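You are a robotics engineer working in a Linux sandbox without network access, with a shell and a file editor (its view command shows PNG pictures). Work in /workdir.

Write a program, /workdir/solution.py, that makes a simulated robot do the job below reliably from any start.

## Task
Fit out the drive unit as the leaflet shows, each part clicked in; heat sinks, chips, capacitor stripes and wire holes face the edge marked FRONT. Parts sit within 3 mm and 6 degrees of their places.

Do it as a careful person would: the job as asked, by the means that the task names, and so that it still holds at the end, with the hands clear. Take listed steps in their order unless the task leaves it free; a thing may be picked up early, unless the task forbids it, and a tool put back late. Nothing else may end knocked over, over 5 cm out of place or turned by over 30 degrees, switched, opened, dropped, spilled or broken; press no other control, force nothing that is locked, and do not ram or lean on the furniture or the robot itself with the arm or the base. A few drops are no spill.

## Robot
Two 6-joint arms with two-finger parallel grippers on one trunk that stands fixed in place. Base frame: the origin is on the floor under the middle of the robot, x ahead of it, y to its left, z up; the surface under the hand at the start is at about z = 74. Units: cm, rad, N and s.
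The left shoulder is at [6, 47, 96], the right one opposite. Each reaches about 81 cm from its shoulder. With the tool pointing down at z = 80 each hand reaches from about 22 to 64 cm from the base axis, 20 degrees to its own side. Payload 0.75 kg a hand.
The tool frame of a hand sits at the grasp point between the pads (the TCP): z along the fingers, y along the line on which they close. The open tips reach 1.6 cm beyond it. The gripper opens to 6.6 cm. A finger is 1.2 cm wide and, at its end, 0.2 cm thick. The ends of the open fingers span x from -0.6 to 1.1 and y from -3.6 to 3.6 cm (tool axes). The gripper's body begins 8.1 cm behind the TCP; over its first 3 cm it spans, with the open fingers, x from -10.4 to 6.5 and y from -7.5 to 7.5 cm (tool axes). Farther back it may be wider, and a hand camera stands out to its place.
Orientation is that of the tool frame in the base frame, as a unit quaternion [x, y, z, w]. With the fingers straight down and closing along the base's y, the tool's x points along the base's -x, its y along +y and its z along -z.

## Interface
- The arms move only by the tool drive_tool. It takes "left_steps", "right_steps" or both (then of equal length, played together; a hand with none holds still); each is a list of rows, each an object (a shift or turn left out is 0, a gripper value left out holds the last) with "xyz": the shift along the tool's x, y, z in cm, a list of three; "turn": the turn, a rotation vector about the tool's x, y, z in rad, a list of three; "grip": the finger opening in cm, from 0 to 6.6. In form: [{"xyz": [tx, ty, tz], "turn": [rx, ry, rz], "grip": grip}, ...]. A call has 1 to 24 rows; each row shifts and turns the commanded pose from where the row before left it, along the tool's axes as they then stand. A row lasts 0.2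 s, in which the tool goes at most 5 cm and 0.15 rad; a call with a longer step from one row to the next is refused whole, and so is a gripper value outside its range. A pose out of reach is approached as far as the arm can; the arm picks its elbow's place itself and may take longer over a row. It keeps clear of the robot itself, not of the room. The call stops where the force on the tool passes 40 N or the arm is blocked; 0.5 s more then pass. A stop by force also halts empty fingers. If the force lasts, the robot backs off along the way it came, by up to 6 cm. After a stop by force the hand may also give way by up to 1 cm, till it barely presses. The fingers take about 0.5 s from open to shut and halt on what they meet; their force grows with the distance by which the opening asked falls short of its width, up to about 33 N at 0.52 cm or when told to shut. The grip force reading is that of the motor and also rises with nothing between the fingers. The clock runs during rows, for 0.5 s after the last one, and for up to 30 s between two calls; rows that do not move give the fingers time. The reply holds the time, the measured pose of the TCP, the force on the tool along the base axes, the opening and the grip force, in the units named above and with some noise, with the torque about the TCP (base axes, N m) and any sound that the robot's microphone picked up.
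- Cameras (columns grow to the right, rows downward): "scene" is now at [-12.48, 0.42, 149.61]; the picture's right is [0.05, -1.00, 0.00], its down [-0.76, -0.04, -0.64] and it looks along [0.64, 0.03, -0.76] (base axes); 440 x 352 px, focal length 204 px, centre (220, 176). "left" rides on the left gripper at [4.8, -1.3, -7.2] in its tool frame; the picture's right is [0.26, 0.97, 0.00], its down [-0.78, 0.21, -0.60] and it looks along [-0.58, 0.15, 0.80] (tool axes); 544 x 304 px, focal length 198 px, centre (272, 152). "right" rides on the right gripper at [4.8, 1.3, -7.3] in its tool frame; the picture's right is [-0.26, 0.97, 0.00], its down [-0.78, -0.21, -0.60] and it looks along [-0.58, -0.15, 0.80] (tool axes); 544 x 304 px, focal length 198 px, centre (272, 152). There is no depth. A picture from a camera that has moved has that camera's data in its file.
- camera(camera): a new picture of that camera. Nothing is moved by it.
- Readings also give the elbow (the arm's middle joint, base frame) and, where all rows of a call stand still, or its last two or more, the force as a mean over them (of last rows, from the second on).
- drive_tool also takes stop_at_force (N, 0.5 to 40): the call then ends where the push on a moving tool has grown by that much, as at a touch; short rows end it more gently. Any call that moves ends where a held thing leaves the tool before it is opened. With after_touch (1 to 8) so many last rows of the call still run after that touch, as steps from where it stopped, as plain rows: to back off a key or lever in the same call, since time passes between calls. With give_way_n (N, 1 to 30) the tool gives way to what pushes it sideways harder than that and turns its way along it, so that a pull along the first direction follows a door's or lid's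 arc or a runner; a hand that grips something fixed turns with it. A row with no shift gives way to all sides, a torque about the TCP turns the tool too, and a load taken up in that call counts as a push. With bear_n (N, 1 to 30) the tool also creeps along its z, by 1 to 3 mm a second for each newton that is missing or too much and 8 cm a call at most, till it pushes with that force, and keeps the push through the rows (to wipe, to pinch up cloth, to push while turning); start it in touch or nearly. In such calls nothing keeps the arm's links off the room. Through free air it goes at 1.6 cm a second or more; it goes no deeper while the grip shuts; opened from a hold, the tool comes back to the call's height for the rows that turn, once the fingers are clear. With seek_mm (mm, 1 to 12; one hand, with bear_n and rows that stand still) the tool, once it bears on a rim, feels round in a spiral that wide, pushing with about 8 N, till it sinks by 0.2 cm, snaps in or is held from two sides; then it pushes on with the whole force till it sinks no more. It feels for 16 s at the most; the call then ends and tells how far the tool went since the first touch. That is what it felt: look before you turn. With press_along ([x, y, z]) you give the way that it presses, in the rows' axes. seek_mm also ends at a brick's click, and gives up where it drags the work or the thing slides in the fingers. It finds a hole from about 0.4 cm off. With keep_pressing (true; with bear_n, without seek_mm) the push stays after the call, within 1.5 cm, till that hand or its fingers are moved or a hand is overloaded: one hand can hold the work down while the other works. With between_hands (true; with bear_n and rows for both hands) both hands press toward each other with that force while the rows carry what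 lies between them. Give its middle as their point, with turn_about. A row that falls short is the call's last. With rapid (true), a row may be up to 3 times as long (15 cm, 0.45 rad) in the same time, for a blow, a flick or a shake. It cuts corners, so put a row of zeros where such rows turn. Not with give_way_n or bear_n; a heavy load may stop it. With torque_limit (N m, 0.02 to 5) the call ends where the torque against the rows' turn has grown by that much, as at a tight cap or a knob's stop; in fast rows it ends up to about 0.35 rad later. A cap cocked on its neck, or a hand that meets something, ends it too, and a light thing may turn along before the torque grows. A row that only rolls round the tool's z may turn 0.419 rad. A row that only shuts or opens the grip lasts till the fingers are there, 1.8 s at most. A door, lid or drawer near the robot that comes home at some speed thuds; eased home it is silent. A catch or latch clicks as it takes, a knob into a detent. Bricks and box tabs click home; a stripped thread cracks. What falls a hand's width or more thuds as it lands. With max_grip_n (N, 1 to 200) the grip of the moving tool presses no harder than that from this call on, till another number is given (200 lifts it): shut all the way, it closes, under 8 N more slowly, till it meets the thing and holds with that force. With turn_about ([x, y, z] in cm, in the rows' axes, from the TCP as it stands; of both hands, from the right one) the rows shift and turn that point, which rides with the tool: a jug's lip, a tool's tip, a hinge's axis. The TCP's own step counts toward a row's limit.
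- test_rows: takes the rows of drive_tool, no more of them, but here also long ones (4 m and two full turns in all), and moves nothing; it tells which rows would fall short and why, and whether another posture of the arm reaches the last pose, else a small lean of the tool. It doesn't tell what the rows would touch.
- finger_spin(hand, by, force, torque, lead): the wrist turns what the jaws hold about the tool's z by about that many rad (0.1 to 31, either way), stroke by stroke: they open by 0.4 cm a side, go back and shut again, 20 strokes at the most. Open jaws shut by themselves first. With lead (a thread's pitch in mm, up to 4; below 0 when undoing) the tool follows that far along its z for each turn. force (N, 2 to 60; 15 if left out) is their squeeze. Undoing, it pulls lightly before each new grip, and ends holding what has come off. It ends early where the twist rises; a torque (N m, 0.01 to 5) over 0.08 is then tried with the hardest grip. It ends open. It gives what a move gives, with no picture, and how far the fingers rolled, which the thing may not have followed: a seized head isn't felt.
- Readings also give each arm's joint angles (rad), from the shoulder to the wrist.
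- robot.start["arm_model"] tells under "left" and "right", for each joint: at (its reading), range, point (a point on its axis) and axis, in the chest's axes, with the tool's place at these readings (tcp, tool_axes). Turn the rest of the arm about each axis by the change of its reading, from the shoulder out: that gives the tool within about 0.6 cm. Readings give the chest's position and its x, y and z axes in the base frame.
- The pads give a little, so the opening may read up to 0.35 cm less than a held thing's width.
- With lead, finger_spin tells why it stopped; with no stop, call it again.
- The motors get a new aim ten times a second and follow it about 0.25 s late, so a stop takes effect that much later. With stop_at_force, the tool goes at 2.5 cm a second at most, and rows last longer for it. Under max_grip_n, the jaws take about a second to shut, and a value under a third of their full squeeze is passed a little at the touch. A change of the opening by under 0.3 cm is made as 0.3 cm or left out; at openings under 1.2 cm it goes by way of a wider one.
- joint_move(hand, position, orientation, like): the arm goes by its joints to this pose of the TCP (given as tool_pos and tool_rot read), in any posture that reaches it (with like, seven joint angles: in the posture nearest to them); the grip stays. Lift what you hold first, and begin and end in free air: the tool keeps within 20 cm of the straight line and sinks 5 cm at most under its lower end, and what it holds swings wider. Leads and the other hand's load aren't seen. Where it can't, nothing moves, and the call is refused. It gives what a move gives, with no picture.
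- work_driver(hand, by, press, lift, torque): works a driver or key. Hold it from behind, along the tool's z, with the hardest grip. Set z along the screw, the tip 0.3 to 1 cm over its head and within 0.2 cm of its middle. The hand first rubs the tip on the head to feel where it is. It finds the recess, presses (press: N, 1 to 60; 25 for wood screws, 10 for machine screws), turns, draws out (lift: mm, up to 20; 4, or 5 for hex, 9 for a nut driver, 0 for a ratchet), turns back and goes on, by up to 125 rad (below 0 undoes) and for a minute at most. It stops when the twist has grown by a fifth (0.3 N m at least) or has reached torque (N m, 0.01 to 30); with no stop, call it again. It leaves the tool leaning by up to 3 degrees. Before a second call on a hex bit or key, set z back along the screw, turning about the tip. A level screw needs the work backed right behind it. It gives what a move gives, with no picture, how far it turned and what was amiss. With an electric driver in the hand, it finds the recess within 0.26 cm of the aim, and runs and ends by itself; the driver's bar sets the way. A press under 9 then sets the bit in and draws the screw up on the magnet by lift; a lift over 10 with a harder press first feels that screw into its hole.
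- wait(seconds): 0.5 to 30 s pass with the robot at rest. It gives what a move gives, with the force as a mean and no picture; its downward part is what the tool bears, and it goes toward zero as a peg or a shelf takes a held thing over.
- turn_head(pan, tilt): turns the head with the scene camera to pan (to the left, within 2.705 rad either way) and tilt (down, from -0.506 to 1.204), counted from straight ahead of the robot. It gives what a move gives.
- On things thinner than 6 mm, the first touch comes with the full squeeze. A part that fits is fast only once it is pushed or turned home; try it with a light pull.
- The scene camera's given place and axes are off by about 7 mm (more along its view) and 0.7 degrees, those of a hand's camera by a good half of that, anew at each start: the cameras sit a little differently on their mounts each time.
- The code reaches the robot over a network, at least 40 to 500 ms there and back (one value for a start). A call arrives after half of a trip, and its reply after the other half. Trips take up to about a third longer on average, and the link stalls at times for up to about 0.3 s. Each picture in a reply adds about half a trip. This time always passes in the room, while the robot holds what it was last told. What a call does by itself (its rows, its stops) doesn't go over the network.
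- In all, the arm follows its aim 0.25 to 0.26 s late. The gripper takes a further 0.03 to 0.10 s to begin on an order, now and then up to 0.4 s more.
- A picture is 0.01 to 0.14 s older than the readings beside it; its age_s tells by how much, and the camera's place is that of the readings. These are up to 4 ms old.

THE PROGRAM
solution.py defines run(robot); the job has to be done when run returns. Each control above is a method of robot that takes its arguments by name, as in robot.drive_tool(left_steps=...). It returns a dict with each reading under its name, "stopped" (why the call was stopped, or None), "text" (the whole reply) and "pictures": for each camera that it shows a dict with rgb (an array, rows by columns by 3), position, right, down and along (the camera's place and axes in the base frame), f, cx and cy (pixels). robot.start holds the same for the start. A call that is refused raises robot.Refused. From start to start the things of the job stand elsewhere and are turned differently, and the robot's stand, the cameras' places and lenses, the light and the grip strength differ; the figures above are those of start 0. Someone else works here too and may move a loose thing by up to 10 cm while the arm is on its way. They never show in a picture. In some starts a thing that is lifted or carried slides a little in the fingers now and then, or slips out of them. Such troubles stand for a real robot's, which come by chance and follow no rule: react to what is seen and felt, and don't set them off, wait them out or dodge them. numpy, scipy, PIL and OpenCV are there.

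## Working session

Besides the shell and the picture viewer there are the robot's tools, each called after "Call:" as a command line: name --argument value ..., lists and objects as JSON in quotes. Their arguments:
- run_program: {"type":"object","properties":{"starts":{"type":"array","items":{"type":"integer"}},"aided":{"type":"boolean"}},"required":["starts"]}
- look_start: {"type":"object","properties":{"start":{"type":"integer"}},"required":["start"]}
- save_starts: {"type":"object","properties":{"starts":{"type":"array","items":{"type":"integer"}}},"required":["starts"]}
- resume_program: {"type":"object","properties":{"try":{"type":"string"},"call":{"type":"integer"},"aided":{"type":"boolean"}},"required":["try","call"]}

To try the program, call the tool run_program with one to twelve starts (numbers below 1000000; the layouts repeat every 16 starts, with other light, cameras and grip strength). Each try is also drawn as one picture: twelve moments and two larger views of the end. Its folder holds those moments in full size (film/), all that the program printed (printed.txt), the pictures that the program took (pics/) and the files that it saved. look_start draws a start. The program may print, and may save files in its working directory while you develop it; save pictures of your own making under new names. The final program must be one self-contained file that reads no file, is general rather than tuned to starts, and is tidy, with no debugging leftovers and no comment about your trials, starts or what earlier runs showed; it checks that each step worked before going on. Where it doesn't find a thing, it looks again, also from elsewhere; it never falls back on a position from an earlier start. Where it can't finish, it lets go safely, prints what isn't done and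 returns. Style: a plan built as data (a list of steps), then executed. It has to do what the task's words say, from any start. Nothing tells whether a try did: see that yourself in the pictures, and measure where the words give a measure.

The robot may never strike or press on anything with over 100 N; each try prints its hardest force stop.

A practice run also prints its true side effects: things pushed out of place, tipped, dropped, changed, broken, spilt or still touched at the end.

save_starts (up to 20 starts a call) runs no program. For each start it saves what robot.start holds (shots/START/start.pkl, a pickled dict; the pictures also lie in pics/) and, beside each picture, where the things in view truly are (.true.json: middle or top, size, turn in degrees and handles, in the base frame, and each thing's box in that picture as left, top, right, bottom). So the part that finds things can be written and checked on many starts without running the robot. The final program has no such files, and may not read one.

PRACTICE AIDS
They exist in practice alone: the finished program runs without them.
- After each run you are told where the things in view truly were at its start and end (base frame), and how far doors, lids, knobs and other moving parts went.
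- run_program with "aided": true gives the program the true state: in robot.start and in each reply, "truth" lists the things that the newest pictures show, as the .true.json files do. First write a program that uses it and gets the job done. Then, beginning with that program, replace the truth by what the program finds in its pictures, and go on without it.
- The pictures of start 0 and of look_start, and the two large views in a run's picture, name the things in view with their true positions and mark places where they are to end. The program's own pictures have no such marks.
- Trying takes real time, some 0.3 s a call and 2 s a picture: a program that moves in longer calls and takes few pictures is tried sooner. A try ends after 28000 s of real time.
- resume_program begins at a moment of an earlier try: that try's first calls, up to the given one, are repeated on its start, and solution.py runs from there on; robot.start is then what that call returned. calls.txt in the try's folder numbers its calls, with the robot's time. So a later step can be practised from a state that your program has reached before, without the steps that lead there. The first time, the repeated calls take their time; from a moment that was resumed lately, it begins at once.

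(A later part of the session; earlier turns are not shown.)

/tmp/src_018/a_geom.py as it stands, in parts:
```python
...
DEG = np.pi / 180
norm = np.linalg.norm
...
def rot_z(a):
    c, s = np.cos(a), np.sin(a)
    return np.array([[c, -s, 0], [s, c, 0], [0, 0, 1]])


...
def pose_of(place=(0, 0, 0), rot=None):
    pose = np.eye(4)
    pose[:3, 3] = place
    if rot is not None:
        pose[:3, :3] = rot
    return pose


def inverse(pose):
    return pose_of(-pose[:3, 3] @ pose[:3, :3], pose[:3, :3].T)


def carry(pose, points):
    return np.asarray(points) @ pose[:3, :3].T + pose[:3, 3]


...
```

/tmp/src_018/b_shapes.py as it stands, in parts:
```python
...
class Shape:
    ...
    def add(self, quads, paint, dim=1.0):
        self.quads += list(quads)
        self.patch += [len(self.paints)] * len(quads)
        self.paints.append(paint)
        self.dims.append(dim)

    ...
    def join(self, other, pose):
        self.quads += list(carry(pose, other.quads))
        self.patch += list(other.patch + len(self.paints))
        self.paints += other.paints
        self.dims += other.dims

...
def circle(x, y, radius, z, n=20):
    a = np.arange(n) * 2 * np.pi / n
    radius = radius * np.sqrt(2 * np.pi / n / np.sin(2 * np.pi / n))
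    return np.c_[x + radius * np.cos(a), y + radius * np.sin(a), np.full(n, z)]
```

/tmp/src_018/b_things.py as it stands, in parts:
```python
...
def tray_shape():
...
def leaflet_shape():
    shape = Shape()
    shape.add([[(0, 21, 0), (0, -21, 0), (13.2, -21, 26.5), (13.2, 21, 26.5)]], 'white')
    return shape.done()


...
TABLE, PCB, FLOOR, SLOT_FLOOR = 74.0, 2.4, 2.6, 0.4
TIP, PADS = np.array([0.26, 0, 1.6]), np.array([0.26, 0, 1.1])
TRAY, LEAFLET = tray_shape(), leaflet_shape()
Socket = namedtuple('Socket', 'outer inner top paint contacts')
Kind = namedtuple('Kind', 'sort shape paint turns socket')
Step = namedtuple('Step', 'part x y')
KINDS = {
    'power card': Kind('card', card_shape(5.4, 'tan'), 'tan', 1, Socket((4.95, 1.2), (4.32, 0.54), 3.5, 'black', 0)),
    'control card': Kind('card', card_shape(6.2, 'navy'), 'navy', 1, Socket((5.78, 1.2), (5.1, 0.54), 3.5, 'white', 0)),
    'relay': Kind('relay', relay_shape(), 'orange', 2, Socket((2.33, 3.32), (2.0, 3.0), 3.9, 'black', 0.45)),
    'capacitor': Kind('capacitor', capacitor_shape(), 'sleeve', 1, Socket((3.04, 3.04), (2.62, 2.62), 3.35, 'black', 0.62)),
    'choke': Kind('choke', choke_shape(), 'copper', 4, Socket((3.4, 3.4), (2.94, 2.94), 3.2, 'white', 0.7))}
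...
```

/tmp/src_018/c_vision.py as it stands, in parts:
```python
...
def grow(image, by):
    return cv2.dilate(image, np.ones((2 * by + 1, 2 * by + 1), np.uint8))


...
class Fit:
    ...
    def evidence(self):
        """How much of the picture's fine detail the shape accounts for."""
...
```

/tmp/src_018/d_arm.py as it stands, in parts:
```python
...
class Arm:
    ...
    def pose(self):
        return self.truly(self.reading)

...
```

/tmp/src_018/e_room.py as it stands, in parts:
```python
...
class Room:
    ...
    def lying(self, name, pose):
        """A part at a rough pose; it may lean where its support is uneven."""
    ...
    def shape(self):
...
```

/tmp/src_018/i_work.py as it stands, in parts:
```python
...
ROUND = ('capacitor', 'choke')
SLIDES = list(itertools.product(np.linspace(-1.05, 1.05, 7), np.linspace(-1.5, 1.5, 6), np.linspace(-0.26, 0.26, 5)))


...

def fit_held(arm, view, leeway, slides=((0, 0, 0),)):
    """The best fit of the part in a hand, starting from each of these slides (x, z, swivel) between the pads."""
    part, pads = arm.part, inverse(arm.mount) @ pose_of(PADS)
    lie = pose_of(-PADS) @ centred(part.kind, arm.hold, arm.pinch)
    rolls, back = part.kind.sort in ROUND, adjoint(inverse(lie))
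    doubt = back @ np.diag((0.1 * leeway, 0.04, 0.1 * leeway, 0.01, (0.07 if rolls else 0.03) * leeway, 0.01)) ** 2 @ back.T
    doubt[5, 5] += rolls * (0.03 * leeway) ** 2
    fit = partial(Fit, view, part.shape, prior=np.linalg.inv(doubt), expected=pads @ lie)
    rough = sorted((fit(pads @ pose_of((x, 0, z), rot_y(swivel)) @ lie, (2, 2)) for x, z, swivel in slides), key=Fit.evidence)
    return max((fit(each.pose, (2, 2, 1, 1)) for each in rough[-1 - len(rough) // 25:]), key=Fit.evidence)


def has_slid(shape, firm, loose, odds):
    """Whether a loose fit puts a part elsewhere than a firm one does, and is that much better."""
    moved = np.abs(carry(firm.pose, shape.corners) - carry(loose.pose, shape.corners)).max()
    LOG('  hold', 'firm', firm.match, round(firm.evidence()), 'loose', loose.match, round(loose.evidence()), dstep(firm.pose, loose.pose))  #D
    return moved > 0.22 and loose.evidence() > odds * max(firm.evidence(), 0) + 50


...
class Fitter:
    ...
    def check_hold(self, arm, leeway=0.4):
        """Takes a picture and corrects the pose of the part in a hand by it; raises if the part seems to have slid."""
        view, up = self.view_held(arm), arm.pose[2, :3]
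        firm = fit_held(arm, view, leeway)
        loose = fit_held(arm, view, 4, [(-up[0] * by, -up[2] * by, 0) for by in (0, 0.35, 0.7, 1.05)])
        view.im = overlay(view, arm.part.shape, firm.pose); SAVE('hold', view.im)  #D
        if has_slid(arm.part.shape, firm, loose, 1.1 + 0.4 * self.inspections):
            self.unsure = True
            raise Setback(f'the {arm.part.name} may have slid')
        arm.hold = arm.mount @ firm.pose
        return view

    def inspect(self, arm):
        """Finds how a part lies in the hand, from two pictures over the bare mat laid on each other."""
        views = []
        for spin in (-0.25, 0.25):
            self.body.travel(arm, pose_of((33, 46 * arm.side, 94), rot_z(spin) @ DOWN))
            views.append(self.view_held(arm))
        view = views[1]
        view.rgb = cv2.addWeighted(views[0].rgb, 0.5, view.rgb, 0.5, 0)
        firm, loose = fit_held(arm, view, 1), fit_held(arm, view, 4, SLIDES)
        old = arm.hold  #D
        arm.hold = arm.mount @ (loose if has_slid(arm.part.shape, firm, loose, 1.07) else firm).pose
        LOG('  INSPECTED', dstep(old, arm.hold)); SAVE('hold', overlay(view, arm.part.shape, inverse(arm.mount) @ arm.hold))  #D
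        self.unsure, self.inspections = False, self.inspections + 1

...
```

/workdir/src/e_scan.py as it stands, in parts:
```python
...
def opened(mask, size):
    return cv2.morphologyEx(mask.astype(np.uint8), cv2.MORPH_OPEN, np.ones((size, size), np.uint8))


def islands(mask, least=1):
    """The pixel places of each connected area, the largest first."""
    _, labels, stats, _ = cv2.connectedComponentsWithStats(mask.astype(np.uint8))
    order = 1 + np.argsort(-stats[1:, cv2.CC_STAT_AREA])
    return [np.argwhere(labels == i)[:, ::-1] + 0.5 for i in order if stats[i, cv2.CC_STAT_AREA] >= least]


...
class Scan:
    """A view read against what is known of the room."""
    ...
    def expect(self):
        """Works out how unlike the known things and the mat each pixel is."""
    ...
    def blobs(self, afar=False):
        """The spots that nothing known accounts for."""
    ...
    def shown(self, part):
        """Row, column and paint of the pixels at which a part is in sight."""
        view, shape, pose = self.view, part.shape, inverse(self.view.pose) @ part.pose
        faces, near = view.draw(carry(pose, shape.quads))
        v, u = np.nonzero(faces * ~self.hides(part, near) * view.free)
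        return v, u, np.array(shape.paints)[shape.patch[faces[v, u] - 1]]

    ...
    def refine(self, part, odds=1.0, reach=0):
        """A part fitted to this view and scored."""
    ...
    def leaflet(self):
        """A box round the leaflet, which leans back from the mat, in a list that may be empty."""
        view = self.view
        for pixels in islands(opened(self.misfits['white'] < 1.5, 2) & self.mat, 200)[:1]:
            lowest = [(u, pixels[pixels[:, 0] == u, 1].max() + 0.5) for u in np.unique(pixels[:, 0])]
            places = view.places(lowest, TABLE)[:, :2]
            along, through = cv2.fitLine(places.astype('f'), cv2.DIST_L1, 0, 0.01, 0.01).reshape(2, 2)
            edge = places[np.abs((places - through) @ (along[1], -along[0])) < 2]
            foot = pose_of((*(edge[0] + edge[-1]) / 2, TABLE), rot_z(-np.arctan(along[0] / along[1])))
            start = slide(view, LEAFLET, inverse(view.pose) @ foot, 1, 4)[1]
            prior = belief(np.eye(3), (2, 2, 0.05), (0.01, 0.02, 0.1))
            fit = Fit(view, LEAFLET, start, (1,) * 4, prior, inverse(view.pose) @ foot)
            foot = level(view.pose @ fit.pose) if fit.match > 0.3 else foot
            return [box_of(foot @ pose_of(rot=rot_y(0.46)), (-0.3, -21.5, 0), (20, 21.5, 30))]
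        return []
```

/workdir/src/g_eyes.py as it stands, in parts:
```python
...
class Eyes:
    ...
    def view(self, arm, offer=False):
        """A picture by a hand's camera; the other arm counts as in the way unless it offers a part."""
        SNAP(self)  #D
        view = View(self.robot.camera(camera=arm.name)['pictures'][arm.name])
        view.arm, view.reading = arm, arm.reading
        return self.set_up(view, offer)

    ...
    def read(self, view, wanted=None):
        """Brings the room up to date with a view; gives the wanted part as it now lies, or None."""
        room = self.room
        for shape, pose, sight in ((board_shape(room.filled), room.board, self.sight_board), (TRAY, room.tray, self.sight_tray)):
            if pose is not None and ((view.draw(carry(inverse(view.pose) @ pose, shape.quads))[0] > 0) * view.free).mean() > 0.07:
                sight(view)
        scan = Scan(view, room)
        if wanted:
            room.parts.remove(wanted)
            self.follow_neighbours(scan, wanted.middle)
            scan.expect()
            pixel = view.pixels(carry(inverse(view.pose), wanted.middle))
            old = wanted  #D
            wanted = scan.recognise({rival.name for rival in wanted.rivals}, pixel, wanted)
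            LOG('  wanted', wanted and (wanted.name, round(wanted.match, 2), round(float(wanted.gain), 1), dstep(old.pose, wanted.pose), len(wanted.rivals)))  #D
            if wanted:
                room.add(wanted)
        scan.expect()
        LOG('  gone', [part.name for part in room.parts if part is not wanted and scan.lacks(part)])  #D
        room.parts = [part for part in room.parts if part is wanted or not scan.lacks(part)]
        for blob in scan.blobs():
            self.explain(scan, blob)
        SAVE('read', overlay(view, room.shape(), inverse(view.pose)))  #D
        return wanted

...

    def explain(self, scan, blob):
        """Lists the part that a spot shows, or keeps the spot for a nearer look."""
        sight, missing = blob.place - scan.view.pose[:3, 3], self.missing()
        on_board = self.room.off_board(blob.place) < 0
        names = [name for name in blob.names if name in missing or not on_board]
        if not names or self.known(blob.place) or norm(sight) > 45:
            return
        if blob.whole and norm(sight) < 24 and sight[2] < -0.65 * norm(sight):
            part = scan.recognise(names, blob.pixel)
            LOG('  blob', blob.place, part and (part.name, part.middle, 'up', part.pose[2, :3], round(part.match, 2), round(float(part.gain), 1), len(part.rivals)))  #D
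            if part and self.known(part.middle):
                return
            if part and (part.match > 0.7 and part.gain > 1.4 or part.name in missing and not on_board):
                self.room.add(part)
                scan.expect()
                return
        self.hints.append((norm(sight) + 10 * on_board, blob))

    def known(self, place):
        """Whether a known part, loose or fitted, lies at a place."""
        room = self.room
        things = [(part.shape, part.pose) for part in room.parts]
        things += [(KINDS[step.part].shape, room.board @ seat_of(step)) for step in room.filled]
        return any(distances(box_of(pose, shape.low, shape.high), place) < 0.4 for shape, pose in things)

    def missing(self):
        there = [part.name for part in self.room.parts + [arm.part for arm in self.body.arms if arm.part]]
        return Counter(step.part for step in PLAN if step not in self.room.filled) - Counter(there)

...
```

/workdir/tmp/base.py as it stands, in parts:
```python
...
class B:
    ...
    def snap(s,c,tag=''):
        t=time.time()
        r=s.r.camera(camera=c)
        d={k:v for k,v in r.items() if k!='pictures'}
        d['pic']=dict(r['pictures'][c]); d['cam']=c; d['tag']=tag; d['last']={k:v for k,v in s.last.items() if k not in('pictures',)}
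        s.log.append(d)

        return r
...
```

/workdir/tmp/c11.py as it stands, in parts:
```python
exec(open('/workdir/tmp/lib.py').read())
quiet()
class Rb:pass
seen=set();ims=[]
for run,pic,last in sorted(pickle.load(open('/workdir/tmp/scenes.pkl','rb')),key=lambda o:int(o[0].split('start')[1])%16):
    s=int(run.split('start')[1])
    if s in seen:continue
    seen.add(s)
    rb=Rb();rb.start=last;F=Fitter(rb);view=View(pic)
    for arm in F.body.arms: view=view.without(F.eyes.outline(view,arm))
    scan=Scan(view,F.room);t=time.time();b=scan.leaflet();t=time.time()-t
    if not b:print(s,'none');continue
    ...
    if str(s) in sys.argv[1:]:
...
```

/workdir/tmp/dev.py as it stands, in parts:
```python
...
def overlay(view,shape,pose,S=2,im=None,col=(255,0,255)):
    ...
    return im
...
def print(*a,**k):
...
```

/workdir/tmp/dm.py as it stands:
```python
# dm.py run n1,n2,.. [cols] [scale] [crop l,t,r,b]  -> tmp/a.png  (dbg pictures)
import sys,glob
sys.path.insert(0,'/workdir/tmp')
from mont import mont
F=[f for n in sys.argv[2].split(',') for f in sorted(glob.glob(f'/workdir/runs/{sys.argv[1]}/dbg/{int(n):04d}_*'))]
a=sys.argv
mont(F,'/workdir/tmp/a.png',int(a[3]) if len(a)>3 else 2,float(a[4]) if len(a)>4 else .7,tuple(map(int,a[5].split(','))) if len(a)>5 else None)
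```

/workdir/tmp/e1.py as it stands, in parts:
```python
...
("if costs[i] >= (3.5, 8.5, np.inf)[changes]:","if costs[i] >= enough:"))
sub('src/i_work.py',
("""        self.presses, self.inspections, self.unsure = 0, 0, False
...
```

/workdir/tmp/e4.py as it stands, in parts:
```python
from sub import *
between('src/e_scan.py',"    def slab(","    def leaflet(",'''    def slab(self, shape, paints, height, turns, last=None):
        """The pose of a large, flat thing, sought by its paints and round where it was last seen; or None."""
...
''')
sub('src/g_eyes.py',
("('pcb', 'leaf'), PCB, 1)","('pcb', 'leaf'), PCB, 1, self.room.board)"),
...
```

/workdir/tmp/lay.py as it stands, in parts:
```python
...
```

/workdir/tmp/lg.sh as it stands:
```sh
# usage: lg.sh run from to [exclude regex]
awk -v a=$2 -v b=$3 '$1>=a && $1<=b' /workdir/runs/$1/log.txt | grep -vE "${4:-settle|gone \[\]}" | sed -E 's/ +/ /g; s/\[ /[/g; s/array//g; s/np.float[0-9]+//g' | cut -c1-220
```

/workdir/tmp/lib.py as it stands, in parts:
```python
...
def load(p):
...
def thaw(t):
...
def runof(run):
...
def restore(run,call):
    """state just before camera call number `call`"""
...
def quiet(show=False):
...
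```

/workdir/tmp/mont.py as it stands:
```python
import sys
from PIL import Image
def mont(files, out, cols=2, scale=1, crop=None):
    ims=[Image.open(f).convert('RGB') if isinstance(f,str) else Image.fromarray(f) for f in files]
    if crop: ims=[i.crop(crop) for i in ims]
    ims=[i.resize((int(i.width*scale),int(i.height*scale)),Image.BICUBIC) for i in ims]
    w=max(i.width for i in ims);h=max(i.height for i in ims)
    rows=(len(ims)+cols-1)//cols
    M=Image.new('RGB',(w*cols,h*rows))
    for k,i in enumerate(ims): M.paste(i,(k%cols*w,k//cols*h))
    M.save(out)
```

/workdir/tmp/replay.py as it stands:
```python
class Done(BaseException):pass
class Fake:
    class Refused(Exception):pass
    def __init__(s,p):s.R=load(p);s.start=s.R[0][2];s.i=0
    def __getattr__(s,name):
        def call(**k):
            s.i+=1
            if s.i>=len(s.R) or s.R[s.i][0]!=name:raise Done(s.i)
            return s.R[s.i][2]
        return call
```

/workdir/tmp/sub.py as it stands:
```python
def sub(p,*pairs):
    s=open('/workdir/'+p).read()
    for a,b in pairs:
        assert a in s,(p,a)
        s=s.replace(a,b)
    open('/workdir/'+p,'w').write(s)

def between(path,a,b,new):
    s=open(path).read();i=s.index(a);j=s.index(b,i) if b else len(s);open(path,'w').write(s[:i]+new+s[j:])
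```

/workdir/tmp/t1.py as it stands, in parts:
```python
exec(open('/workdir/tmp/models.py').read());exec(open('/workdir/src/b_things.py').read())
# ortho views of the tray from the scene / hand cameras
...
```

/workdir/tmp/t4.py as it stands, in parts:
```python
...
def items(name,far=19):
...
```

View /workdir/tmp/a.png

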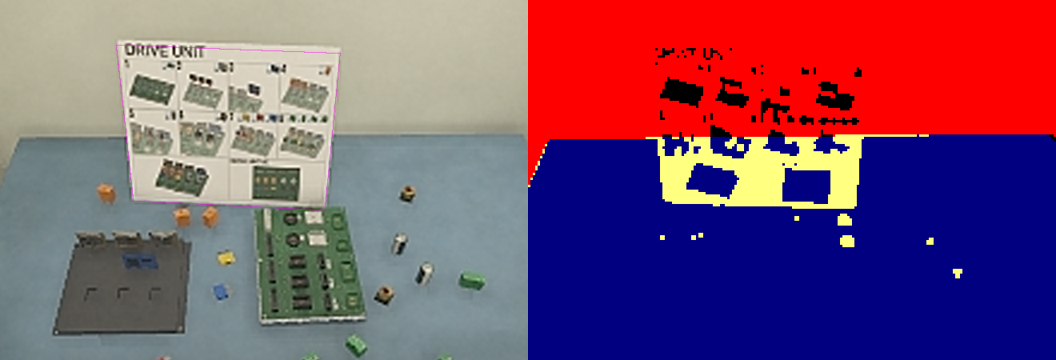

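```bash
cd /workdir && cat > tmp/e5.py <<'EOF'
from sub import *
sub('src/e_scan.py',
("islands(opened(self.misfits['white'] < 1.5, 2) & self.mat, 200)","islands(opened(self.misfits['white'] < 1.5, 2) > grow(1 - self.mat, 4), 200)"))
EOF
PYTHONPATH=tmp python3 tmp/e5.py; python3 tmp/c11.py | tr '\n' ';'; cat > tmp/c12.py <<'EOF'
exec(open('/workdir/tmp/lib.py').read())
quiet(True)
run=sys.argv[1];ims=[]
for c in map(int,sys.argv[2].split(',')):
    F=restore(run,c);v=F.eyes.view(F.arm);scan=Scan(v,F.room);B=scan.blobs()
    im=overlay(v,F.room.shape(),inverse(v.pose))
    likest = np.min([scan.misfits[paint] for paint in {kind.paint for kind in KINDS.values()} | {'black', 'steel'}], 0)
    odd = (scan.ground > likest + 2) * scan.known*(v.free>0);odd=opened(cv2.morphologyEx(odd.astype('uint8'), cv2.MORPH_CLOSE, np.ones((3, 3))), 3)
    cs,_=cv2.findContours(cv2.resize(odd,None,fx=2,fy=2,interpolation=0),cv2.RETR_LIST,cv2.CHAIN_APPROX_NONE);cv2.drawContours(im,cs,-1,(255,255,0),1)
    for b in B:
        cv2.circle(im,(2*b.pixel).astype(int).tolist(),5,(0,255,0) if b.whole else (255,0,0),-1)
    ims.append(im)
mont(ims,'/workdir/tmp/a.png',2,0.7)
EOF
python3 tmp/c12.py 018_start24 25,27,33,60
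```

```text
0 0 [61.66 -7.01] 7 0.53 1313 0.04;0 16 [62.19 -7.42] 4 0.58 956 0.03;1 1 [61.56 -9.43] 2 0.61 1252 0.03;1 17 [59.63 -7.7 ] 2 0.58 1179 0.04;2 2 [ 68.44 -14.76] 1 0.47 946 0.04;3 3 [68.72 -0.9 ] 4 0.49 874 0.03;4 4 [67.44 -1.4 ] -2 0.47 626 0.03;4 20 [69.11 -2.54] -2 0.38 676 0.03;5 5 [66.35 -5.14] 3 0.52 1139 0.05;5 21 [67.94 -5.73] 2 0.57 1103 0.04;6 6 [74.08 -4.95] 1 0.5 1007 0.04;7 7 [57.67 -0.95] 3 0.56 979 0.04;7 39 [57.99 -0.99] 2 0.53 1457 0.05;8 8 [65.58  5.26] -5 0.53 992 0.04;8 24 [65.4   6.57] -5 0.5 991 0.04;9 9 [67.14 -4.81] -4 0.59 1120 0.05;9 25 [71.39 -5.86] -4 0.34 718 0.04;10 10 [70.34 -4.18] -1 0.51 875 0.03;10 26 [71.5 -5.3] -2 0.5 975 0.03;11 11 [67.75  9.3 ] 5 0.41 999 0.04;11 27 [69.51  9.73] 4 0.43 678 0.03;12 12 [64.36  5.73] 1 0.47 791 0.03;13 13 [68.91 -5.72] 2 0.46 800 0.04;14 14 [ 71.34 -12.26] 1 0.57 1205 0.04;14 30 [ 70.08 -12.3 ] 2 0.51 1057 0.04;15 15 [61.36 -9.18] 4 0.4 882 0.04;
```

View /workdir/tmp/a.png

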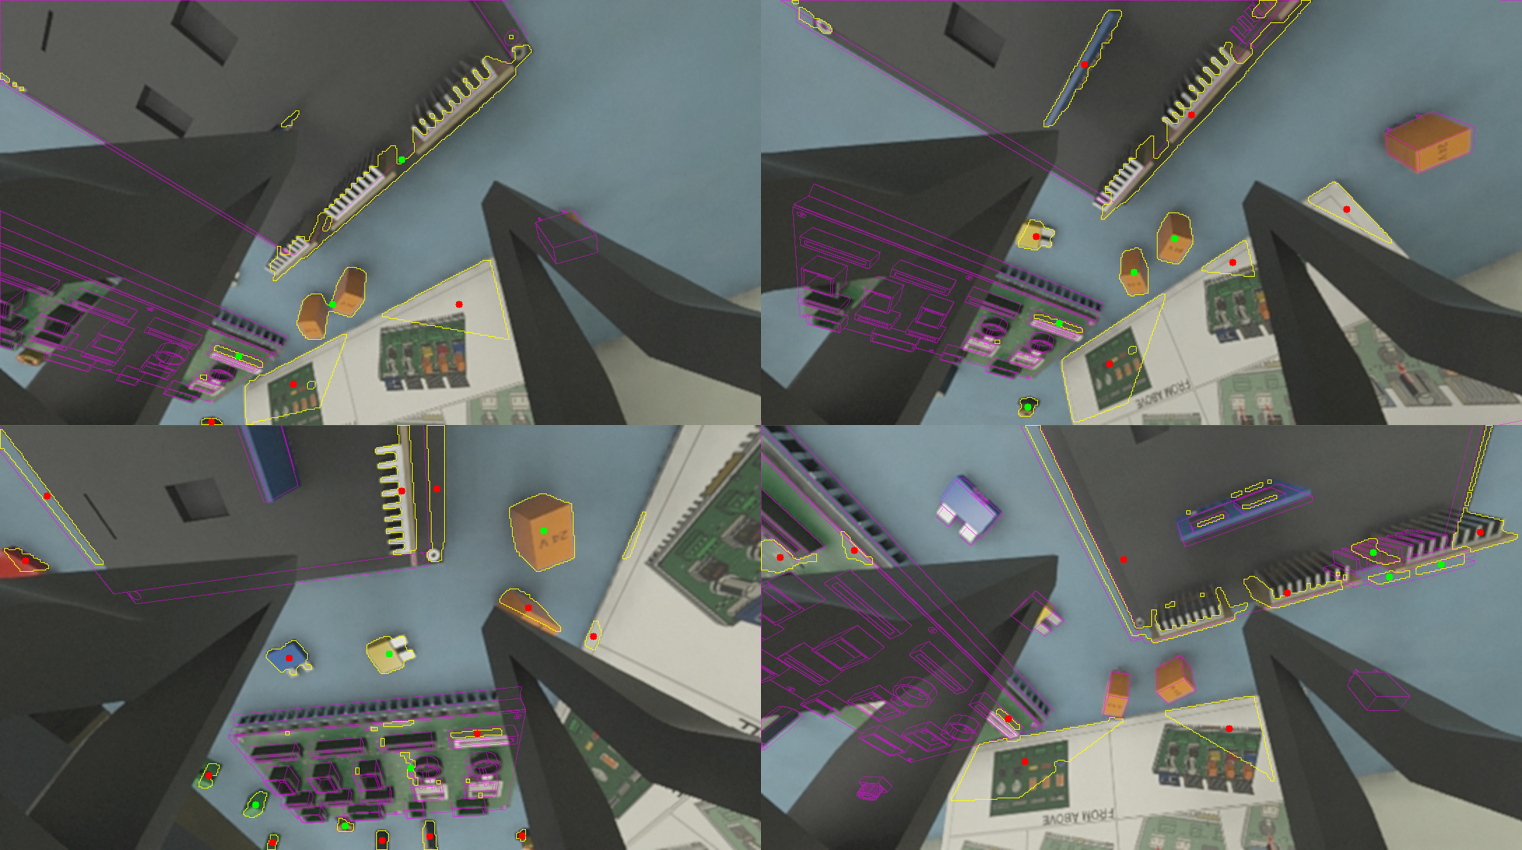

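```bash
cd /workdir && grep tray runs/018_start24/log.txt | head -14 | cut -c1-90; cat > tmp/c13.py <<'EOF'
exec(open('/workdir/tmp/lib.py').read())
quiet()
for d in sorted(glob.glob('/workdir/runs/018_start*')):
    S=load(d+'/snap.pkl');n=int([l for l in open(d+'/log.txt') if 'STEP' in l or 'END' in l][0].split()[0])
    s=[x for x in S if x[0]>=n]
    if not s:continue
    room={k:thaw(v) for k,v in s[0][1][2].items()}
    T=room['tray']
    print(d[-7:],T[:2,3],round(np.arctan2(T[1,0],T[0,0])/DEG),[(p.name[0],carry(inverse(T),p.pose[:3,3])[:2].round(1).tolist(),round(np.arctan2(*(inverse(T)@p.pose)[1::-1,0])/DEG)) for p in room['parts'] if 'card' in p.name])
EOF
python3 tmp/c13.py
```

```text
25 52   tray 0.4 [-0.14  0.16  0.05 -0.25 -1.11 -0.36]
27 55   tray 0.47 [-0.05 -0.62 -0.18 -0.12 -0.53 -0.1 ]
29 57   tray 0.54 [-0.24 -0.28 -0.37 -0.5  -0.61  0.47]
33 64   tray 0.77 [ 0.25 -0.75  0.23 -0.73  0.24 -0.18]
35 68   tray 0.9 [-0.22  0.17 -0.21 -0.46 -0.06  0.15]
58 116   tray 0.66 [-0.86 -0.93 -1.09 -0.18 -1.17  0.32]
60 119   tray 0.56 [-0.01  1.33  0.54  0.16 -0.8  -0.37]
64 130   tray 0.88 [ 0.42 -0.41  0.25  0.03  0.19 -0.05]
68 142   tray 0.63 [ 0.74 -0.    0.11 -0.06 -0.06  0.2 ]
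106 202   tray 0.6 [-0.01 -0.08  0.11  0.04 -0.5  -0.26]
108 206   tray 0.75 [ 0.22  0.01  0.05 -0.07 -0.08  0.35]
149 327   tray 0.95 [-0.46  0.05  0.16 -0.28  0.27 -0.06]
465 839   tray 0.88 [-0.18  0.67  0.31  0.13  0.73  0.31]
513 922   tray 0.96 [ 0.31 -0.14  0.29 -0.52 -0.05  0.05]
start16 [39.85 24.45] 89 [('c', [-3.1, -3.0], 180), ('p', [0.0, -8.5], -180), ('p', [7.0, -8.6], 180)]
start17 [38.44 24.66] 93 [('p', [-0.2, -9.4], 179), ('p', [-6.6, -8.2], 179), ('c', [-2.7, -2.4], 180), ('p', [7.1, -8.8], 179)]
start20 [48.92 24.46] 90 [('c', [-3.0, -3.1], 179), ('p', [-0.4, -8.6], -180), ('p', [6.5, -8.9], -180), ('p', [-7.2, -8.5], 180)]
start21 [44.58 25.22] 89 [('p', [7.1, -9.0], -178), ('c', [-3.0, -3.5], -178), ('p', [0.0, -9.0], 2), ('p', [-7.1, -8.5], -179)]
start24 [44.1 24.7] 90 [('p', [5.3, -8.6], 1), ('c', [-2.5, -3.4], -180), ('p', [-37.7, -20.8], 164), ('p', [0.3, -8.8], -180)]
start26 [49.32 25.16] 89 [('p', [6.9, -8.4], -180), ('p', [-0.1, -8.5], -180), ('c', [-3.3, -2.9], -180), ('p', [-7.1, -8.8], 180)]
start27 [43.63 30.69] 90 [('p', [-7.5, -9.0], -179), ('c', [-3.4, -3.2], -180), ('p', [-0.4, -8.8], -180), ('p', [6.6, -9.0], -180)]
start30 [48.41 24.66] 90 [('c', [-3.2, -3.6], 180), ('p', [6.6, -9.0], 180)]
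start39 [33.02 25.72] 0 [('c', [3.9, -2.9], -90), ('p', [9.4, -0.2], -90), ('p', [9.4, 6.8], -90), ('p', [9.4, -7.0], -91)]
```

```bash
cd /workdir && cat > tmp/e6.py <<'EOF'
from sub import *
sub('src/b_things.py',
("""TRAY, LEAFLET = tray_shape(), leaflet_shape()
""","""TRAY, LEAFLET = tray_shape(), leaflet_shape()
SLOTS = [('power card', -7, 8.6), ('power card', 0, 8.6), ('power card', 7, 8.6), ('control card', 3, 3.1)]
"""))
sub('src/g_eyes.py',
("""        for blob in scan.blobs():
            self.explain(scan, blob)
""","""        if room.tray is not None:
            self.read_slots(scan, room.tray)
        for blob in scan.blobs():
            self.explain(scan, blob)
"""),
("""    def explain(self, scan, blob):
""","""    def read_slots(self, scan, tray):
        \"\"\"Lists the cards that stand in the tray, which also tell which way round it lies.\"\"\"
        for quarter, (name, x, y) in itertools.product(range(4), SLOTS):
            turned = tray @ pose_of(rot=rot_z(quarter * np.pi / 2))
            card = self.room.lying(name, turned @ pose_of((x, y, SLOT_FLOOR)))
            near = norm(card.middle - scan.view.pose[:3, 3]) < 24
            if name in self.missing() and near and not self.known(card.middle) and len(scan.shown(card)[0]) > 500:
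                card = scan.refine(card, reach=14)
                LOG('  slot', name, quarter, card.middle, card.match, card.gain)  #D
                if card.score and card.match > 0.75:
                    card.rivals, card.looks, self.room.tray = [card], 1, turned
                    self.room.add(card)

    def explain(self, scan, blob):
"""))
EOF
PYTHONPATH=tmp python3 tmp/e6.py; cat > tmp/c13.py <<'EOF'
exec(open('/workdir/tmp/lib.py').read())
quiet()
for run in sys.argv[1:]:
    d='/workdir/runs/'+run
    fake,S=runof(run);n=int([l for l in open(d+'/log.txt') if 'STEP' in l or 'END' in l][0].split()[0])
    T=np.array([t['centre'] for t in fake.R[0][2]['truth'] if 'card' in t['name']])
    rows=[];t0=time.time()
    def LOG(*a):
        if a[0]=='  slot':rows.append((a[2],norm((T-a[3])[:,:2],axis=1).argmin(),norm((T-a[3])[:,:2],axis=1).min(),a[4],a[5]))
    for k in S:
        if 20<k<n:
            F=restore(run,k+1);F.room.parts=[p for p in F.room.parts if 'card' not in p.name]
            v=F.eyes.view(F.arm)
            if norm(v.pose[:3,3]-F.room.tray[:3,3])>35:continue
            scan=Scan(v,F.room);scan.expect();F.eyes.read_slots(scan,F.room.tray)
    r=np.array(rows);good=r[:,2]<1.5
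    print(run,'t %.0f'%(time.time()-t0),'false max',r[~good,3].max().round(2),len(r),[' '.join('%.2f/%.1f'%tuple(x) for x in r[good&(r[:,1]==i),3:][:5]) for i in range(4)])
EOF
(python3 tmp/c13.py 018_start24 018_start16 018_start21 018_start39 > tmp/o1 &  python3 tmp/c13.py 018_start30 018_start17 018_start20 018_start27 > tmp/o2; wait; cat tmp/o1 tmp/o2)
```

```text
018_start24 t 3 false max 0.95 58 ['0.95/2.5 0.95/2.9 0.92/2.2 0.94/3.0', '0.06/1.7 0.92/2.4 0.95/2.7 0.92/2.8 0.92/2.7', '0.65/2.0 0.92/2.3 0.90/2.2 0.38/-0.3 0.90/2.2', '0.86/2.5 0.80/2.7 0.98/4.6 0.89/3.0 0.94/2.9']
018_start16 t 1 false max 0.67 21 ['0.85/3.0 0.92/2.1 0.94/3.8 0.95/2.6 0.20/-1.2', '0.95/4.4', '', '0.84/3.1']
018_start21 t 2 false max 0.92 40 ['0.93/2.4 0.25/-2.8', '0.38/-3.0 0.83/3.4 0.43/1.5 0.48/0.6 0.95/2.2', '0.41/-1.2 0.80/2.7 0.28/-0.7 0.36/-0.4 0.24/-2.2', '0.87/3.0 0.57/-2.9 0.44/-3.3 0.97/3.7']
018_start39 t 2 false max 0.86 49 ['0.66/0.3 0.74/1.9 0.94/2.3 0.16/-1.8 0.93/2.7', '0.89/2.1 0.97/2.5 0.97/3.3 0.95/4.7', '0.83/2.4 0.93/4.6', '0.78/2.7 0.73/-2.4 0.92/3.3 0.89/3.1 0.97/3.3']
018_start30 t 1 false max 0.72 30 ['0.90/2.0 0.97/2.8 0.93/2.0 0.89/1.8', '0.86/0.7', '', '0.83/2.9 0.80/2.8']
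018_start17 t 2 false max 0.78 31 ['0.63/1.5 0.83/2.7', '0.93/1.9 0.49/1.2 0.96/3.5', '0.86/1.8 0.83/4.1 0.53/0.5 0.92/2.0 0.76/3.4', '0.74/2.2 0.92/4.6']
018_start20 t 2 false max 0.88 48 ['0.42/0.6 0.27/-0.9 0.72/2.5 0.93/2.0 0.94/4.2', '0.30/-0.6 0.51/2.4 0.91/2.6 0.95/4.3 0.94/3.7', '0.30/0.9 0.88/2.4 0.94/4.1 0.93/3.4', '0.84/2.4 0.89/3.0 0.93/4.0 0.91/3.8 0.91/4.2']
018_start27 t 2 false max 0.88 55 ['0.37/0.0 0.98/3.0 0.97/2.7', '0.97/2.9 0.85/2.7 0.96/2.6 0.96/2.4 0.91/2.4', '0.36/-0.4 0.91/1.9 0.86/2.4 0.71/2.1 0.54/1.8', '0.89/4.3 0.82/2.6 0.85/4.1']
```

```bash
cd /workdir && sed -i "s/^    print(run,'t.*/    print(run,r[~good\&(r[:,3]>0.6)].round(2).tolist(), 'true offs',r[good\&(r[:,3]>0.75)\&(r[:,4]>1)][:,2].max().round(2),set(r[good\&(r[:,3]>0.75)\&(r[:,4]>1)][:,0]))/" tmp/c13.py; (python3 tmp/c13.py 018_start24 018_start16 018_start21 018_start39 > tmp/o1 &  python3 tmp/c13.py 018_start30 018_start17 018_start20 018_start27 > tmp/o2; wait; cat tmp/o1 tmp/o2)
```

```text
018_start24 [[0.0, 3.0, 9.03, 0.88, -4.32], [3.0, 3.0, 5.95, 0.83, -4.91], [1.0, 3.0, 6.85, 0.62, -3.24], [1.0, 3.0, 10.08, 0.95, -3.5]] true offs 0.36 {np.float64(2.0)}
018_start16 [[3.0, 1.0, 5.35, 0.67, -4.17]] true offs 0.84 {np.float64(2.0)}
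018_start21 [[1.0, 3.0, 6.95, 0.92, -4.52], [3.0, 0.0, 6.52, 0.7, -4.61]] true offs 0.87 {np.float64(2.0)}
018_start39 [[2.0, 3.0, 7.66, 0.79, -4.74], [1.0, 3.0, 9.7, 0.86, -3.31]] true offs 1.13 {np.float64(3.0)}
018_start30 [[0.0, 3.0, 14.42, 0.64, -3.55], [1.0, 3.0, 5.34, 0.61, -1.85], [1.0, 3.0, 7.82, 0.62, -4.22], [3.0, 0.0, 9.08, 0.72, -3.58]] true offs 0.93 {np.float64(2.0)}
018_start17 [[1.0, 3.0, 11.59, 0.78, -1.12], [1.0, 3.0, 6.63, 0.69, -2.97]] true offs 1.41 {np.float64(2.0)}
018_start20 [[3.0, 3.0, 5.36, 0.79, -3.8], [1.0, 3.0, 7.12, 0.87, -4.89], [3.0, 3.0, 5.58, 0.88, -3.3], [1.0, 3.0, 5.7, 0.66, -4.8]] true offs 1.0 {np.float64(2.0)}
018_start27 [[3.0, 3.0, 7.3, 0.88, -3.49], [1.0, 3.0, 6.69, 0.81, -3.27], [1.0, 3.0, 6.8, 0.6, -3.28], [3.0, 3.0, 6.03, 0.65, -4.89], [1.0, 3.0, 5.84, 0.74, -3.63], [3.0, 3.0, 6.81, 0.69, -4.91]] true offs 0.65 {np.float64(2.0)}
```

```bash
cd /workdir && sh tmp/lg.sh 018_start21 488 545 'press|settle|gone|tray|blob' | cut -c1-170; ls runs/018_start21/dbg | awk '$1>"0495" && $1<"0535"' | tr '\n' ' '
```

```text
495 827 << ['heard: snap']
497 829 SEEN relay True [-0.04 0. 0.07 0.63 -0.44 -1.32] lean 42.58 [('true', ([0.1, -0.1, 0. ]), -2.0, 1)]
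499 833 STEP Step(part='relay', x=-1.4, y=2.2) cpu 60.3
499 833 plan 1 6.54 pick 5.43 skew 9.0 right close[-1. 0. 0.] along[0. -0.38 -0.92] tip[0. -0.2 2. ]
504 847 board 0.74 4.02 [0.05 -0.07 -0.07 -0.18 -0.37 -0.1 ]
504 847 wanted ('relay', 0.92, 3.7, ([-0.2 , 0.11, 0.09, -0.39, 0.66, -0.78]), 1)
504 847 cost 1.86 1.42 sunk -0.08
510 857 shut 1.69 1.8 [-0.04 0.25 0.14 0.96 0.23 -0.15]
514 862 hold firm 0.39 -457 loose 0.54 -7 [0.02 0.05 -0.66 1.88 0.25 0.27]
514 862 move 0 2.01 1
516 866 hold firm 0.3 -59 loose 0.69 735 [-0.16 -0.45 -0.24 -3.97 1.02 0.03]
516 866 SETBACK the relay may have slid
521 877 hold firm 0.34 -381 loose 0.89 1041 [-0. 0.54 -0.7 12.39 -0.56 0.39]
521 877 INSPECTED [0.03 0.55 -0.67 11.07 -0.02 0.51]
521 877 move 0 1.72 1
524 886 hold firm 0.46 -4 loose 0.55 118 [-0.02 -0.32 0.21 -5.04 0.1 -0.03]
524 886 SETBACK the relay may have slid
529 897 hold firm 0.89 1000 loose 0.88 1001 [0. 0.02 -0. 0.35 -0. -0.02]
529 897 INSPECTED [0. 0.04 -0.01 0.23 0.03 0. ]
529 897 move 0 1.73 1
532 906 hold firm 0.48 -11 loose 0.58 119 [-0.01 -0.36 0.23 -5.8 0.11 -0.07]
532 906 SETBACK the relay may have slid
537 916 hold firm 0.89 997 loose 0.89 1000 [0. 0.05 -0.01 0.84 0.03 0.02]
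537 916 INSPECTED [0. 0.05 -0.02 0.39 -0.01 0.08]
537 916 move 0 1.76 1
540 925 hold firm 0.48 6 loose 0.61 87 [-0.02 -0.52 0.23 -8.84 0.18 -0.16]
540 925 SETBACK the relay may have slid
545 936 hold firm 0.89 1035 loose 0.89 1034 [0. 0.01 0. 0.25 0. -0.06]
545 936 INSPECTED [-0.01 0.03 0. 0.12 0.08 0.08]
545 936 move 0 1.76 1
0504_read.jpg 0514_hold.jpg 0516_hold.jpg 0521_hold.jpg 0524_hold.jpg 0529_hold.jpg 0532_hold.jpg 
```

```bash
cd /workdir && python3 tmp/dm.py 018_start21 504,514,516,521,524,529 3 1.0 300,60,800,440; python3 - <<'EOF'
exec(open('/workdir/tmp/lib.py').read())
R=load('018_start21')
for i in range(508,525):
    r=R[i][2]
    print(i,R[i][0],r.get('right_finger_gap'),r.get('right_tool_pos'),r.get('right_contact_force'),[(t['centre'],t['yaw'],t['tilt']) for t in r.get('truth',[]) if t['name']=='relay' and t['centre'][2]>79])
EOF
```

```text
508 drive_tool 3.91 [60.13, -8.27, 77.69] [-12.0, -8.6, 3.2] []
509 drive_tool 3.91 [60.2, -8.21, 77.52] [-11.6, -10.8, 2.3] []
510 drive_tool 1.69 [60.31, -8.13, 77.39] [-5.1, -4.1, 2.9] []
511 drive_tool 1.69 [59.95, -8.36, 77.81] [1.7, 2.1, -4.9] []
512 drive_tool 1.69 [60.31, -7.96, 78.69] [2.6, 3.1, -4.3] []
513 drive_tool 1.69 [60.26, -8.28, 83.26] [-2.0, 0.0, -5.8] [([61.0, -8.4, 81.7], 108.0, 1)]
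514 camera None None None [([61.0, -8.4, 81.7], 108.0, 1)]
515 drive_tool 1.69 [46.98, -3.22, 86.32] [-7.7, -10.8, 0.4] [([47.4, -3.5, 84.6], 90.0, 5)]
516 camera None None None [([47.5, -3.4, 84.7], 90.0, 5)]
517 drive_tool 1.69 [39.63, -41.12, 94.7] [7.3, 3.5, -0.8] [([39.6, -41.0, 92.8], -66.0, 26)]
518 drive_tool 1.69 [32.78, -46.3, 93.67] [7.5, 1.4, 0.6] [([32.8, -46.1, 91.8], -105.0, 24)]
519 camera None None None [([32.8, -46.1, 91.8], -105.0, 24)]
520 drive_tool 1.69 [32.66, -46.41, 93.7] [7.0, 1.8, 0.8] [([32.7, -46.1, 91.9], -77.0, 24)]
521 camera None None None [([32.7, -46.1, 91.8], -77.0, 24)]
522 drive_tool 1.67 [46.56, -4.05, 91.17] [-3.9, -5.5, 1.9] [([47.4, -4.5, 89.4], 87.0, 7)]
523 drive_tool 1.67 [46.8, -3.03, 87.2] [-1.1, -2.2, 2.3] [([47.6, -3.5, 85.5], 90.0, 7)]
524 camera None None None [([47.6, -3.5, 85.4], 90.0, 7)]
```

View /workdir/tmp/a.png

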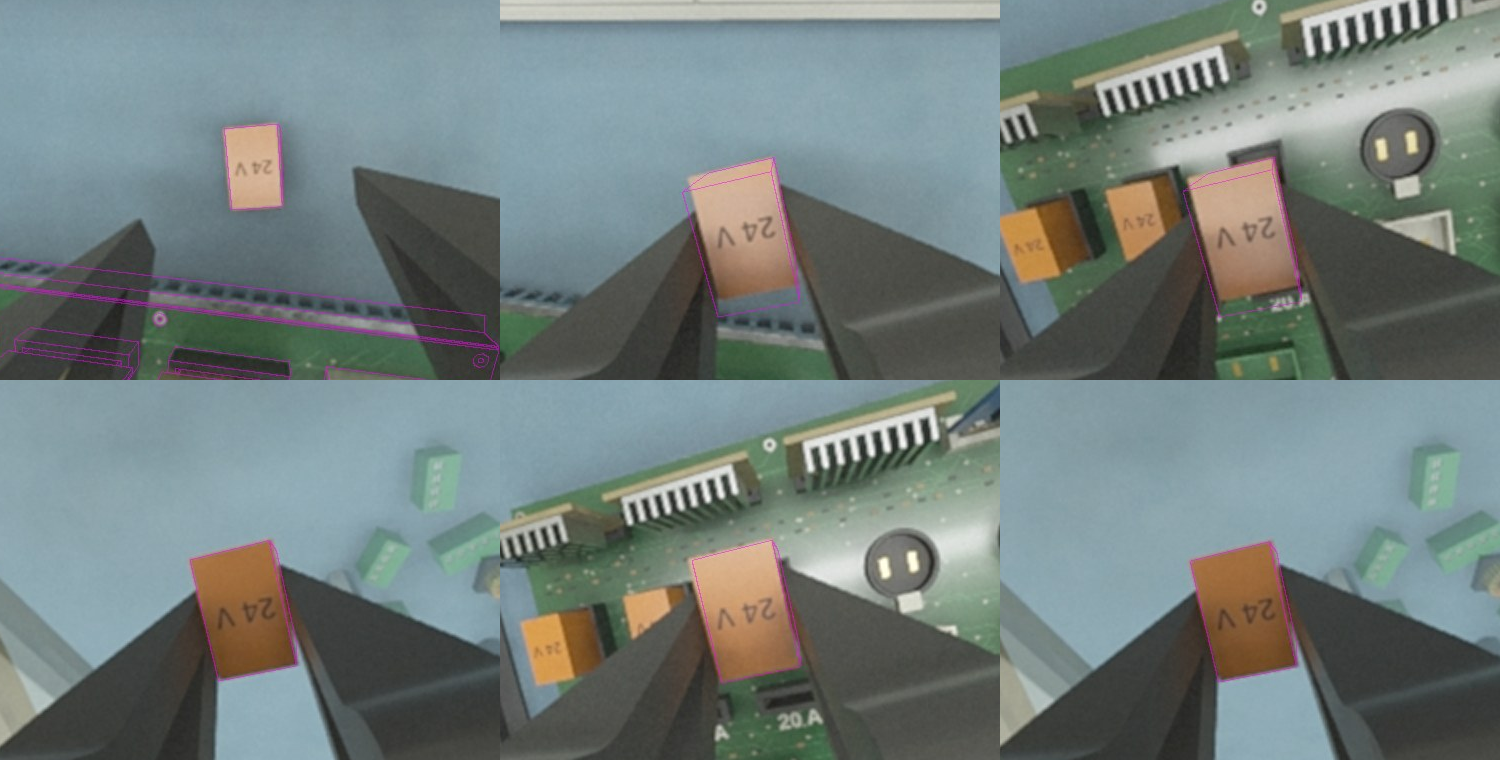

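```bash
cd /workdir && cat > tmp/e7.py <<'EOF'
from sub import *
sub('src/i_work.py',
("def fit_held(arm, view, leeway, slides=((0, 0, 0),)):","def fit_held(arm, view, leeway, twist, slides=((0, 0, 0),)):"),
("(0.07 if rolls else 0.03) * leeway, 0.01))","(0.07 if rolls else 0.03) * twist, 0.01))"),
("rolls * (0.03 * leeway) ** 2","rolls * (0.03 * twist) ** 2"),
("loose.evidence() > odds * max(firm.evidence(), 0) + 50","loose.evidence() + 500 > odds * (max(firm.evidence(), 0) + 500)"),
("firm = fit_held(arm, view, leeway)","firm = fit_held(arm, view, leeway, leeway)"),
("fit_held(arm, view, 4, [(-up","fit_held(arm, view, 4, 4, [(-up"),
("""        firm, loose = fit_held(arm, view, 1), fit_held(arm, view, 4, SLIDES)
        old = arm.hold  #D
        arm.hold = arm.mount @ (loose if has_slid(arm.part.shape, firm, loose, 1.07) else firm).pose
""","""        fit = fit_held(arm, view, 1, 1)
        for twist, swivels in ((0.7, [0]), (4, np.linspace(-0.26, 0.26, 5))):
            slides = itertools.product(np.linspace(-1.05, 1.05, 7), np.linspace(-1.5, 1.5, 6), swivels)
            looser = fit_held(arm, view, 4, twist, slides)
            fit = looser if has_slid(arm.part.shape, fit, looser, 1.08) else fit
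        old = arm.hold  #D
        arm.hold = arm.mount @ fit.pose
"""),
("SLIDES = list(itertools.product(np.linspace(-1.05, 1.05, 7), np.linspace(-1.5, 1.5, 6), np.linspace(-0.26, 0.26, 5)))\n",""))
EOF
PYTHONPATH=tmp python3 tmp/e7.py; cat > tmp/c14.py <<'EOF'
exec(open('/workdir/tmp/lib.py').read())
quiet(True)
run=sys.argv[1];ims=[]
for c in map(int,sys.argv[2].split(',')):
    G=restore(run,c-2);v0=G.eyes.view(G.arm);F=restore(run,c);v1=F.eyes.view(F.arm);V=[v0,v1]
    F.view_held=lambda arm:V.pop(0);F.body.travel=lambda *a:None
    print('--',c,F.arm.part.name,F.arm.gap);F.inspect(F.arm)
    P=F.arm.pose@F.arm.hold;m=carry(P,F.arm.part.shape.middle)
    print('  est tilt',round(np.arccos(P[2,2])/DEG),'yaw',round(np.arctan2(P[1,0],P[0,0])/DEG),m,[(t['centre'],t['yaw'],t['tilt']) for t in REC.truth if norm(t['centre']-m)<4])
    ims.append(overlay(v1,F.arm.part.shape,inverse(F.arm.mount)@F.arm.hold)[0:480,250:850])
mont(ims,'/workdir/tmp/a.png',3,0.85)
EOF
python3 tmp/c14.py 018_start21 521,227,254,260,295,357;  sh tmp/lg.sh 018_start21 185 400 'press|settle|gone|tray|blob|board' | grep -E "STEP|plan|move|SEEN|shut|over" | cut -c1-170
```

```text
-- 521 relay 1.69
  hold firm 0.34 -381 loose 0.81 854 [ 0.04  0.15 -1.28  1.07 -0.1   0.48]
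  hold firm 0.81 854 loose 0.89 1041 [-0.04  0.4   0.57 11.32 -0.5  -0.09]
  INSPECTED [ 0.03  0.55 -0.67 11.07 -0.02  0.51]
  est tilt 30 yaw -76 [ 33.46 -45.88  91.87] [([32.7, -46.1, 91.8], -77.0, 24)]
-- 227 control card 0.42
  hold firm 0.94 2757 loose 0.93 2733 [ 0.21  0.01  0.15 -0.05 -2.08  0.28]
  hold firm 0.94 2757 loose 0.95 2775 [-0.03 -0.   -0.   -0.01  0.51 -0.05]
  INSPECTED [-0.1  -0.08  0.42 -1.19  3.67  0.57]
  est tilt 42 yaw 14 [ 31.73 -46.27  91.57] [([31.3, -46.6, 91.0], 14.0, 36)]
-- 254 control card 0.3
  hold firm 0.86 2848 loose 0.92 3333 [ 0.54  0.14  0.42  1.24 -3.44  0.31]
  hold firm 0.92 3333 loose 0.94 3522 [ 0.46  0.06  0.29  0.5  -5.43  0.37]
  INSPECTED [ 0.69 -0.21  0.73 -4.43 -6.99 -0.39]
  est tilt 49 yaw 13 [ 31.58 -46.24  92.38] [([31.2, -46.7, 91.3], 12.0, 42)]
-- 260 control card 0.3
  hold firm 0.61 766 loose 0.71 1828 [ 0.06  0.06 -0.97  0.06  0.41  0.09]
  hold firm 0.71 1828 loose 0.69 1675 [-0.28 -0.03 -0.01 -0.28  6.55 -1.07]
  INSPECTED [ 0.19 -0.03 -1.3   3.35  1.41 -0.  ]
  est tilt 53 yaw 14 [ 32.65 -46.14  92.19] [([31.1, -46.6, 91.4], 12.0, 42)]
-- 295 control card 0.27
  hold firm 0.48 3 loose 0.92 3200 [-0.08  0.    1.36 -5.11 -6.75  0.65]
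  hold firm 0.92 3200 loose 0.92 3403 [ 0.24  0.04  0.15  0.28 -2.77  0.23]
  INSPECTED [-0.2  -0.28  1.26 -4.46 -6.35  2.33]
  est tilt 53 yaw 16 [ 31.42 -46.31  92.65] [([31.1, -46.8, 91.4], 14.0, 44)]
-- 357 control card 0.42
  hold firm 0.93 1067 loose 0.91 927 [ 0.02  0.05 -0.34 -0.32 -2.97 -0.67]
  hold firm 0.93 1067 loose 0.92 1161 [-0.2   0.04 -0.14  0.16  2.65 -0.27]
  INSPECTED [-0.68  0.16  0.21  1.29  7.34 -0.65]
  est tilt 9 yaw -166 [ 34.23 -45.7   90.77] [([33.7, -45.9, 90.7], -166.0, 6)]
194 336 shut 0.42 0.51 [-0.01 0.08 0.15 0.09 0.55 -0.35]
198 344 move 0 1.68 0
205 355 over [-0.02 0.12 1.91 0.22 0.14 0.05]
221 374 SEEN control card False [0.31 0.19 0.36 -0.27 -0.38 -0.96] lean 45.6 [('true', ([0.1, -0.3, 0.5]), -1.0, 10)]
227 385 move 0 1.52 0
232 398 over [-0.03 0.11 1.71 0.31 -0.14 0.1 ]
248 417 SEEN control card False [-0.25 -0.01 0.88 -0.8 0.15 -0.54] lean 42.17 [('true', ([-0.5, -0.6, 0.9]), -2.0, 4)]
254 428 move 2 7.83 930
260 446 move 0 1.88 0
266 460 over [0.11 0.09 1.77 -0.03 -0.14 0.13]
289 488 SEEN control card False [-0.12 -0.26 -0.53 -1.55 -0.41 -1.79] lean 46.19 [('true', ([-1.5, -0.9, -0.1]), -1.0, 9)]
295 499 move 2 7.85 931
304 523 shut 0.44 0.51 [-0.07 0. -0.06 0.68 0.48 0.25]
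309 533 move 1 4.13 966
319 550 shut 0.44 0.51 [0.11 -0.01 -0.02 -0.13 -0.05 -0.31]
323 558 move 0 0.33 0
328 568 over [-0.11 -0.04 1.63 -0.36 -0.01 0.02]
351 596 SEEN control card False [0.33 -0.09 0.13 -0.86 -0.52 -0.24] lean 15.09 [('true', ([0. , -0.4, 0.5]), -1.0, 10)]
357 607 move 0 0.17 0
362 618 over [0.01 -0.04 1.35 -0.41 -0.29 0.15]
384 645 SEEN control card True [0.15 -0.11 -0.05 -0.29 -0.73 0.36] lean 8.57 [('true', ([0.2, -0.5, 0.1]), -1.0, 3)]
386 649 STEP Step(part='relay', x=-11.0, y=2.2) cpu 50.81
386 649 plan 0 1.8 pick 1.13 skew 0.0 left close[1. 0. 0.] along[0. -0.38 -0.92] tip[0. -0.2 2. ]
391 660 plan 0 1.68 pick 1.01 skew 0.0 left close[1. 0. 0.] along[0. -0.38 -0.92] tip[0. -0.2 2. ]
398 671 shut 1.69 1.8 [0.09 0.16 -0.07 0.26 -0.43 -0.07]
```

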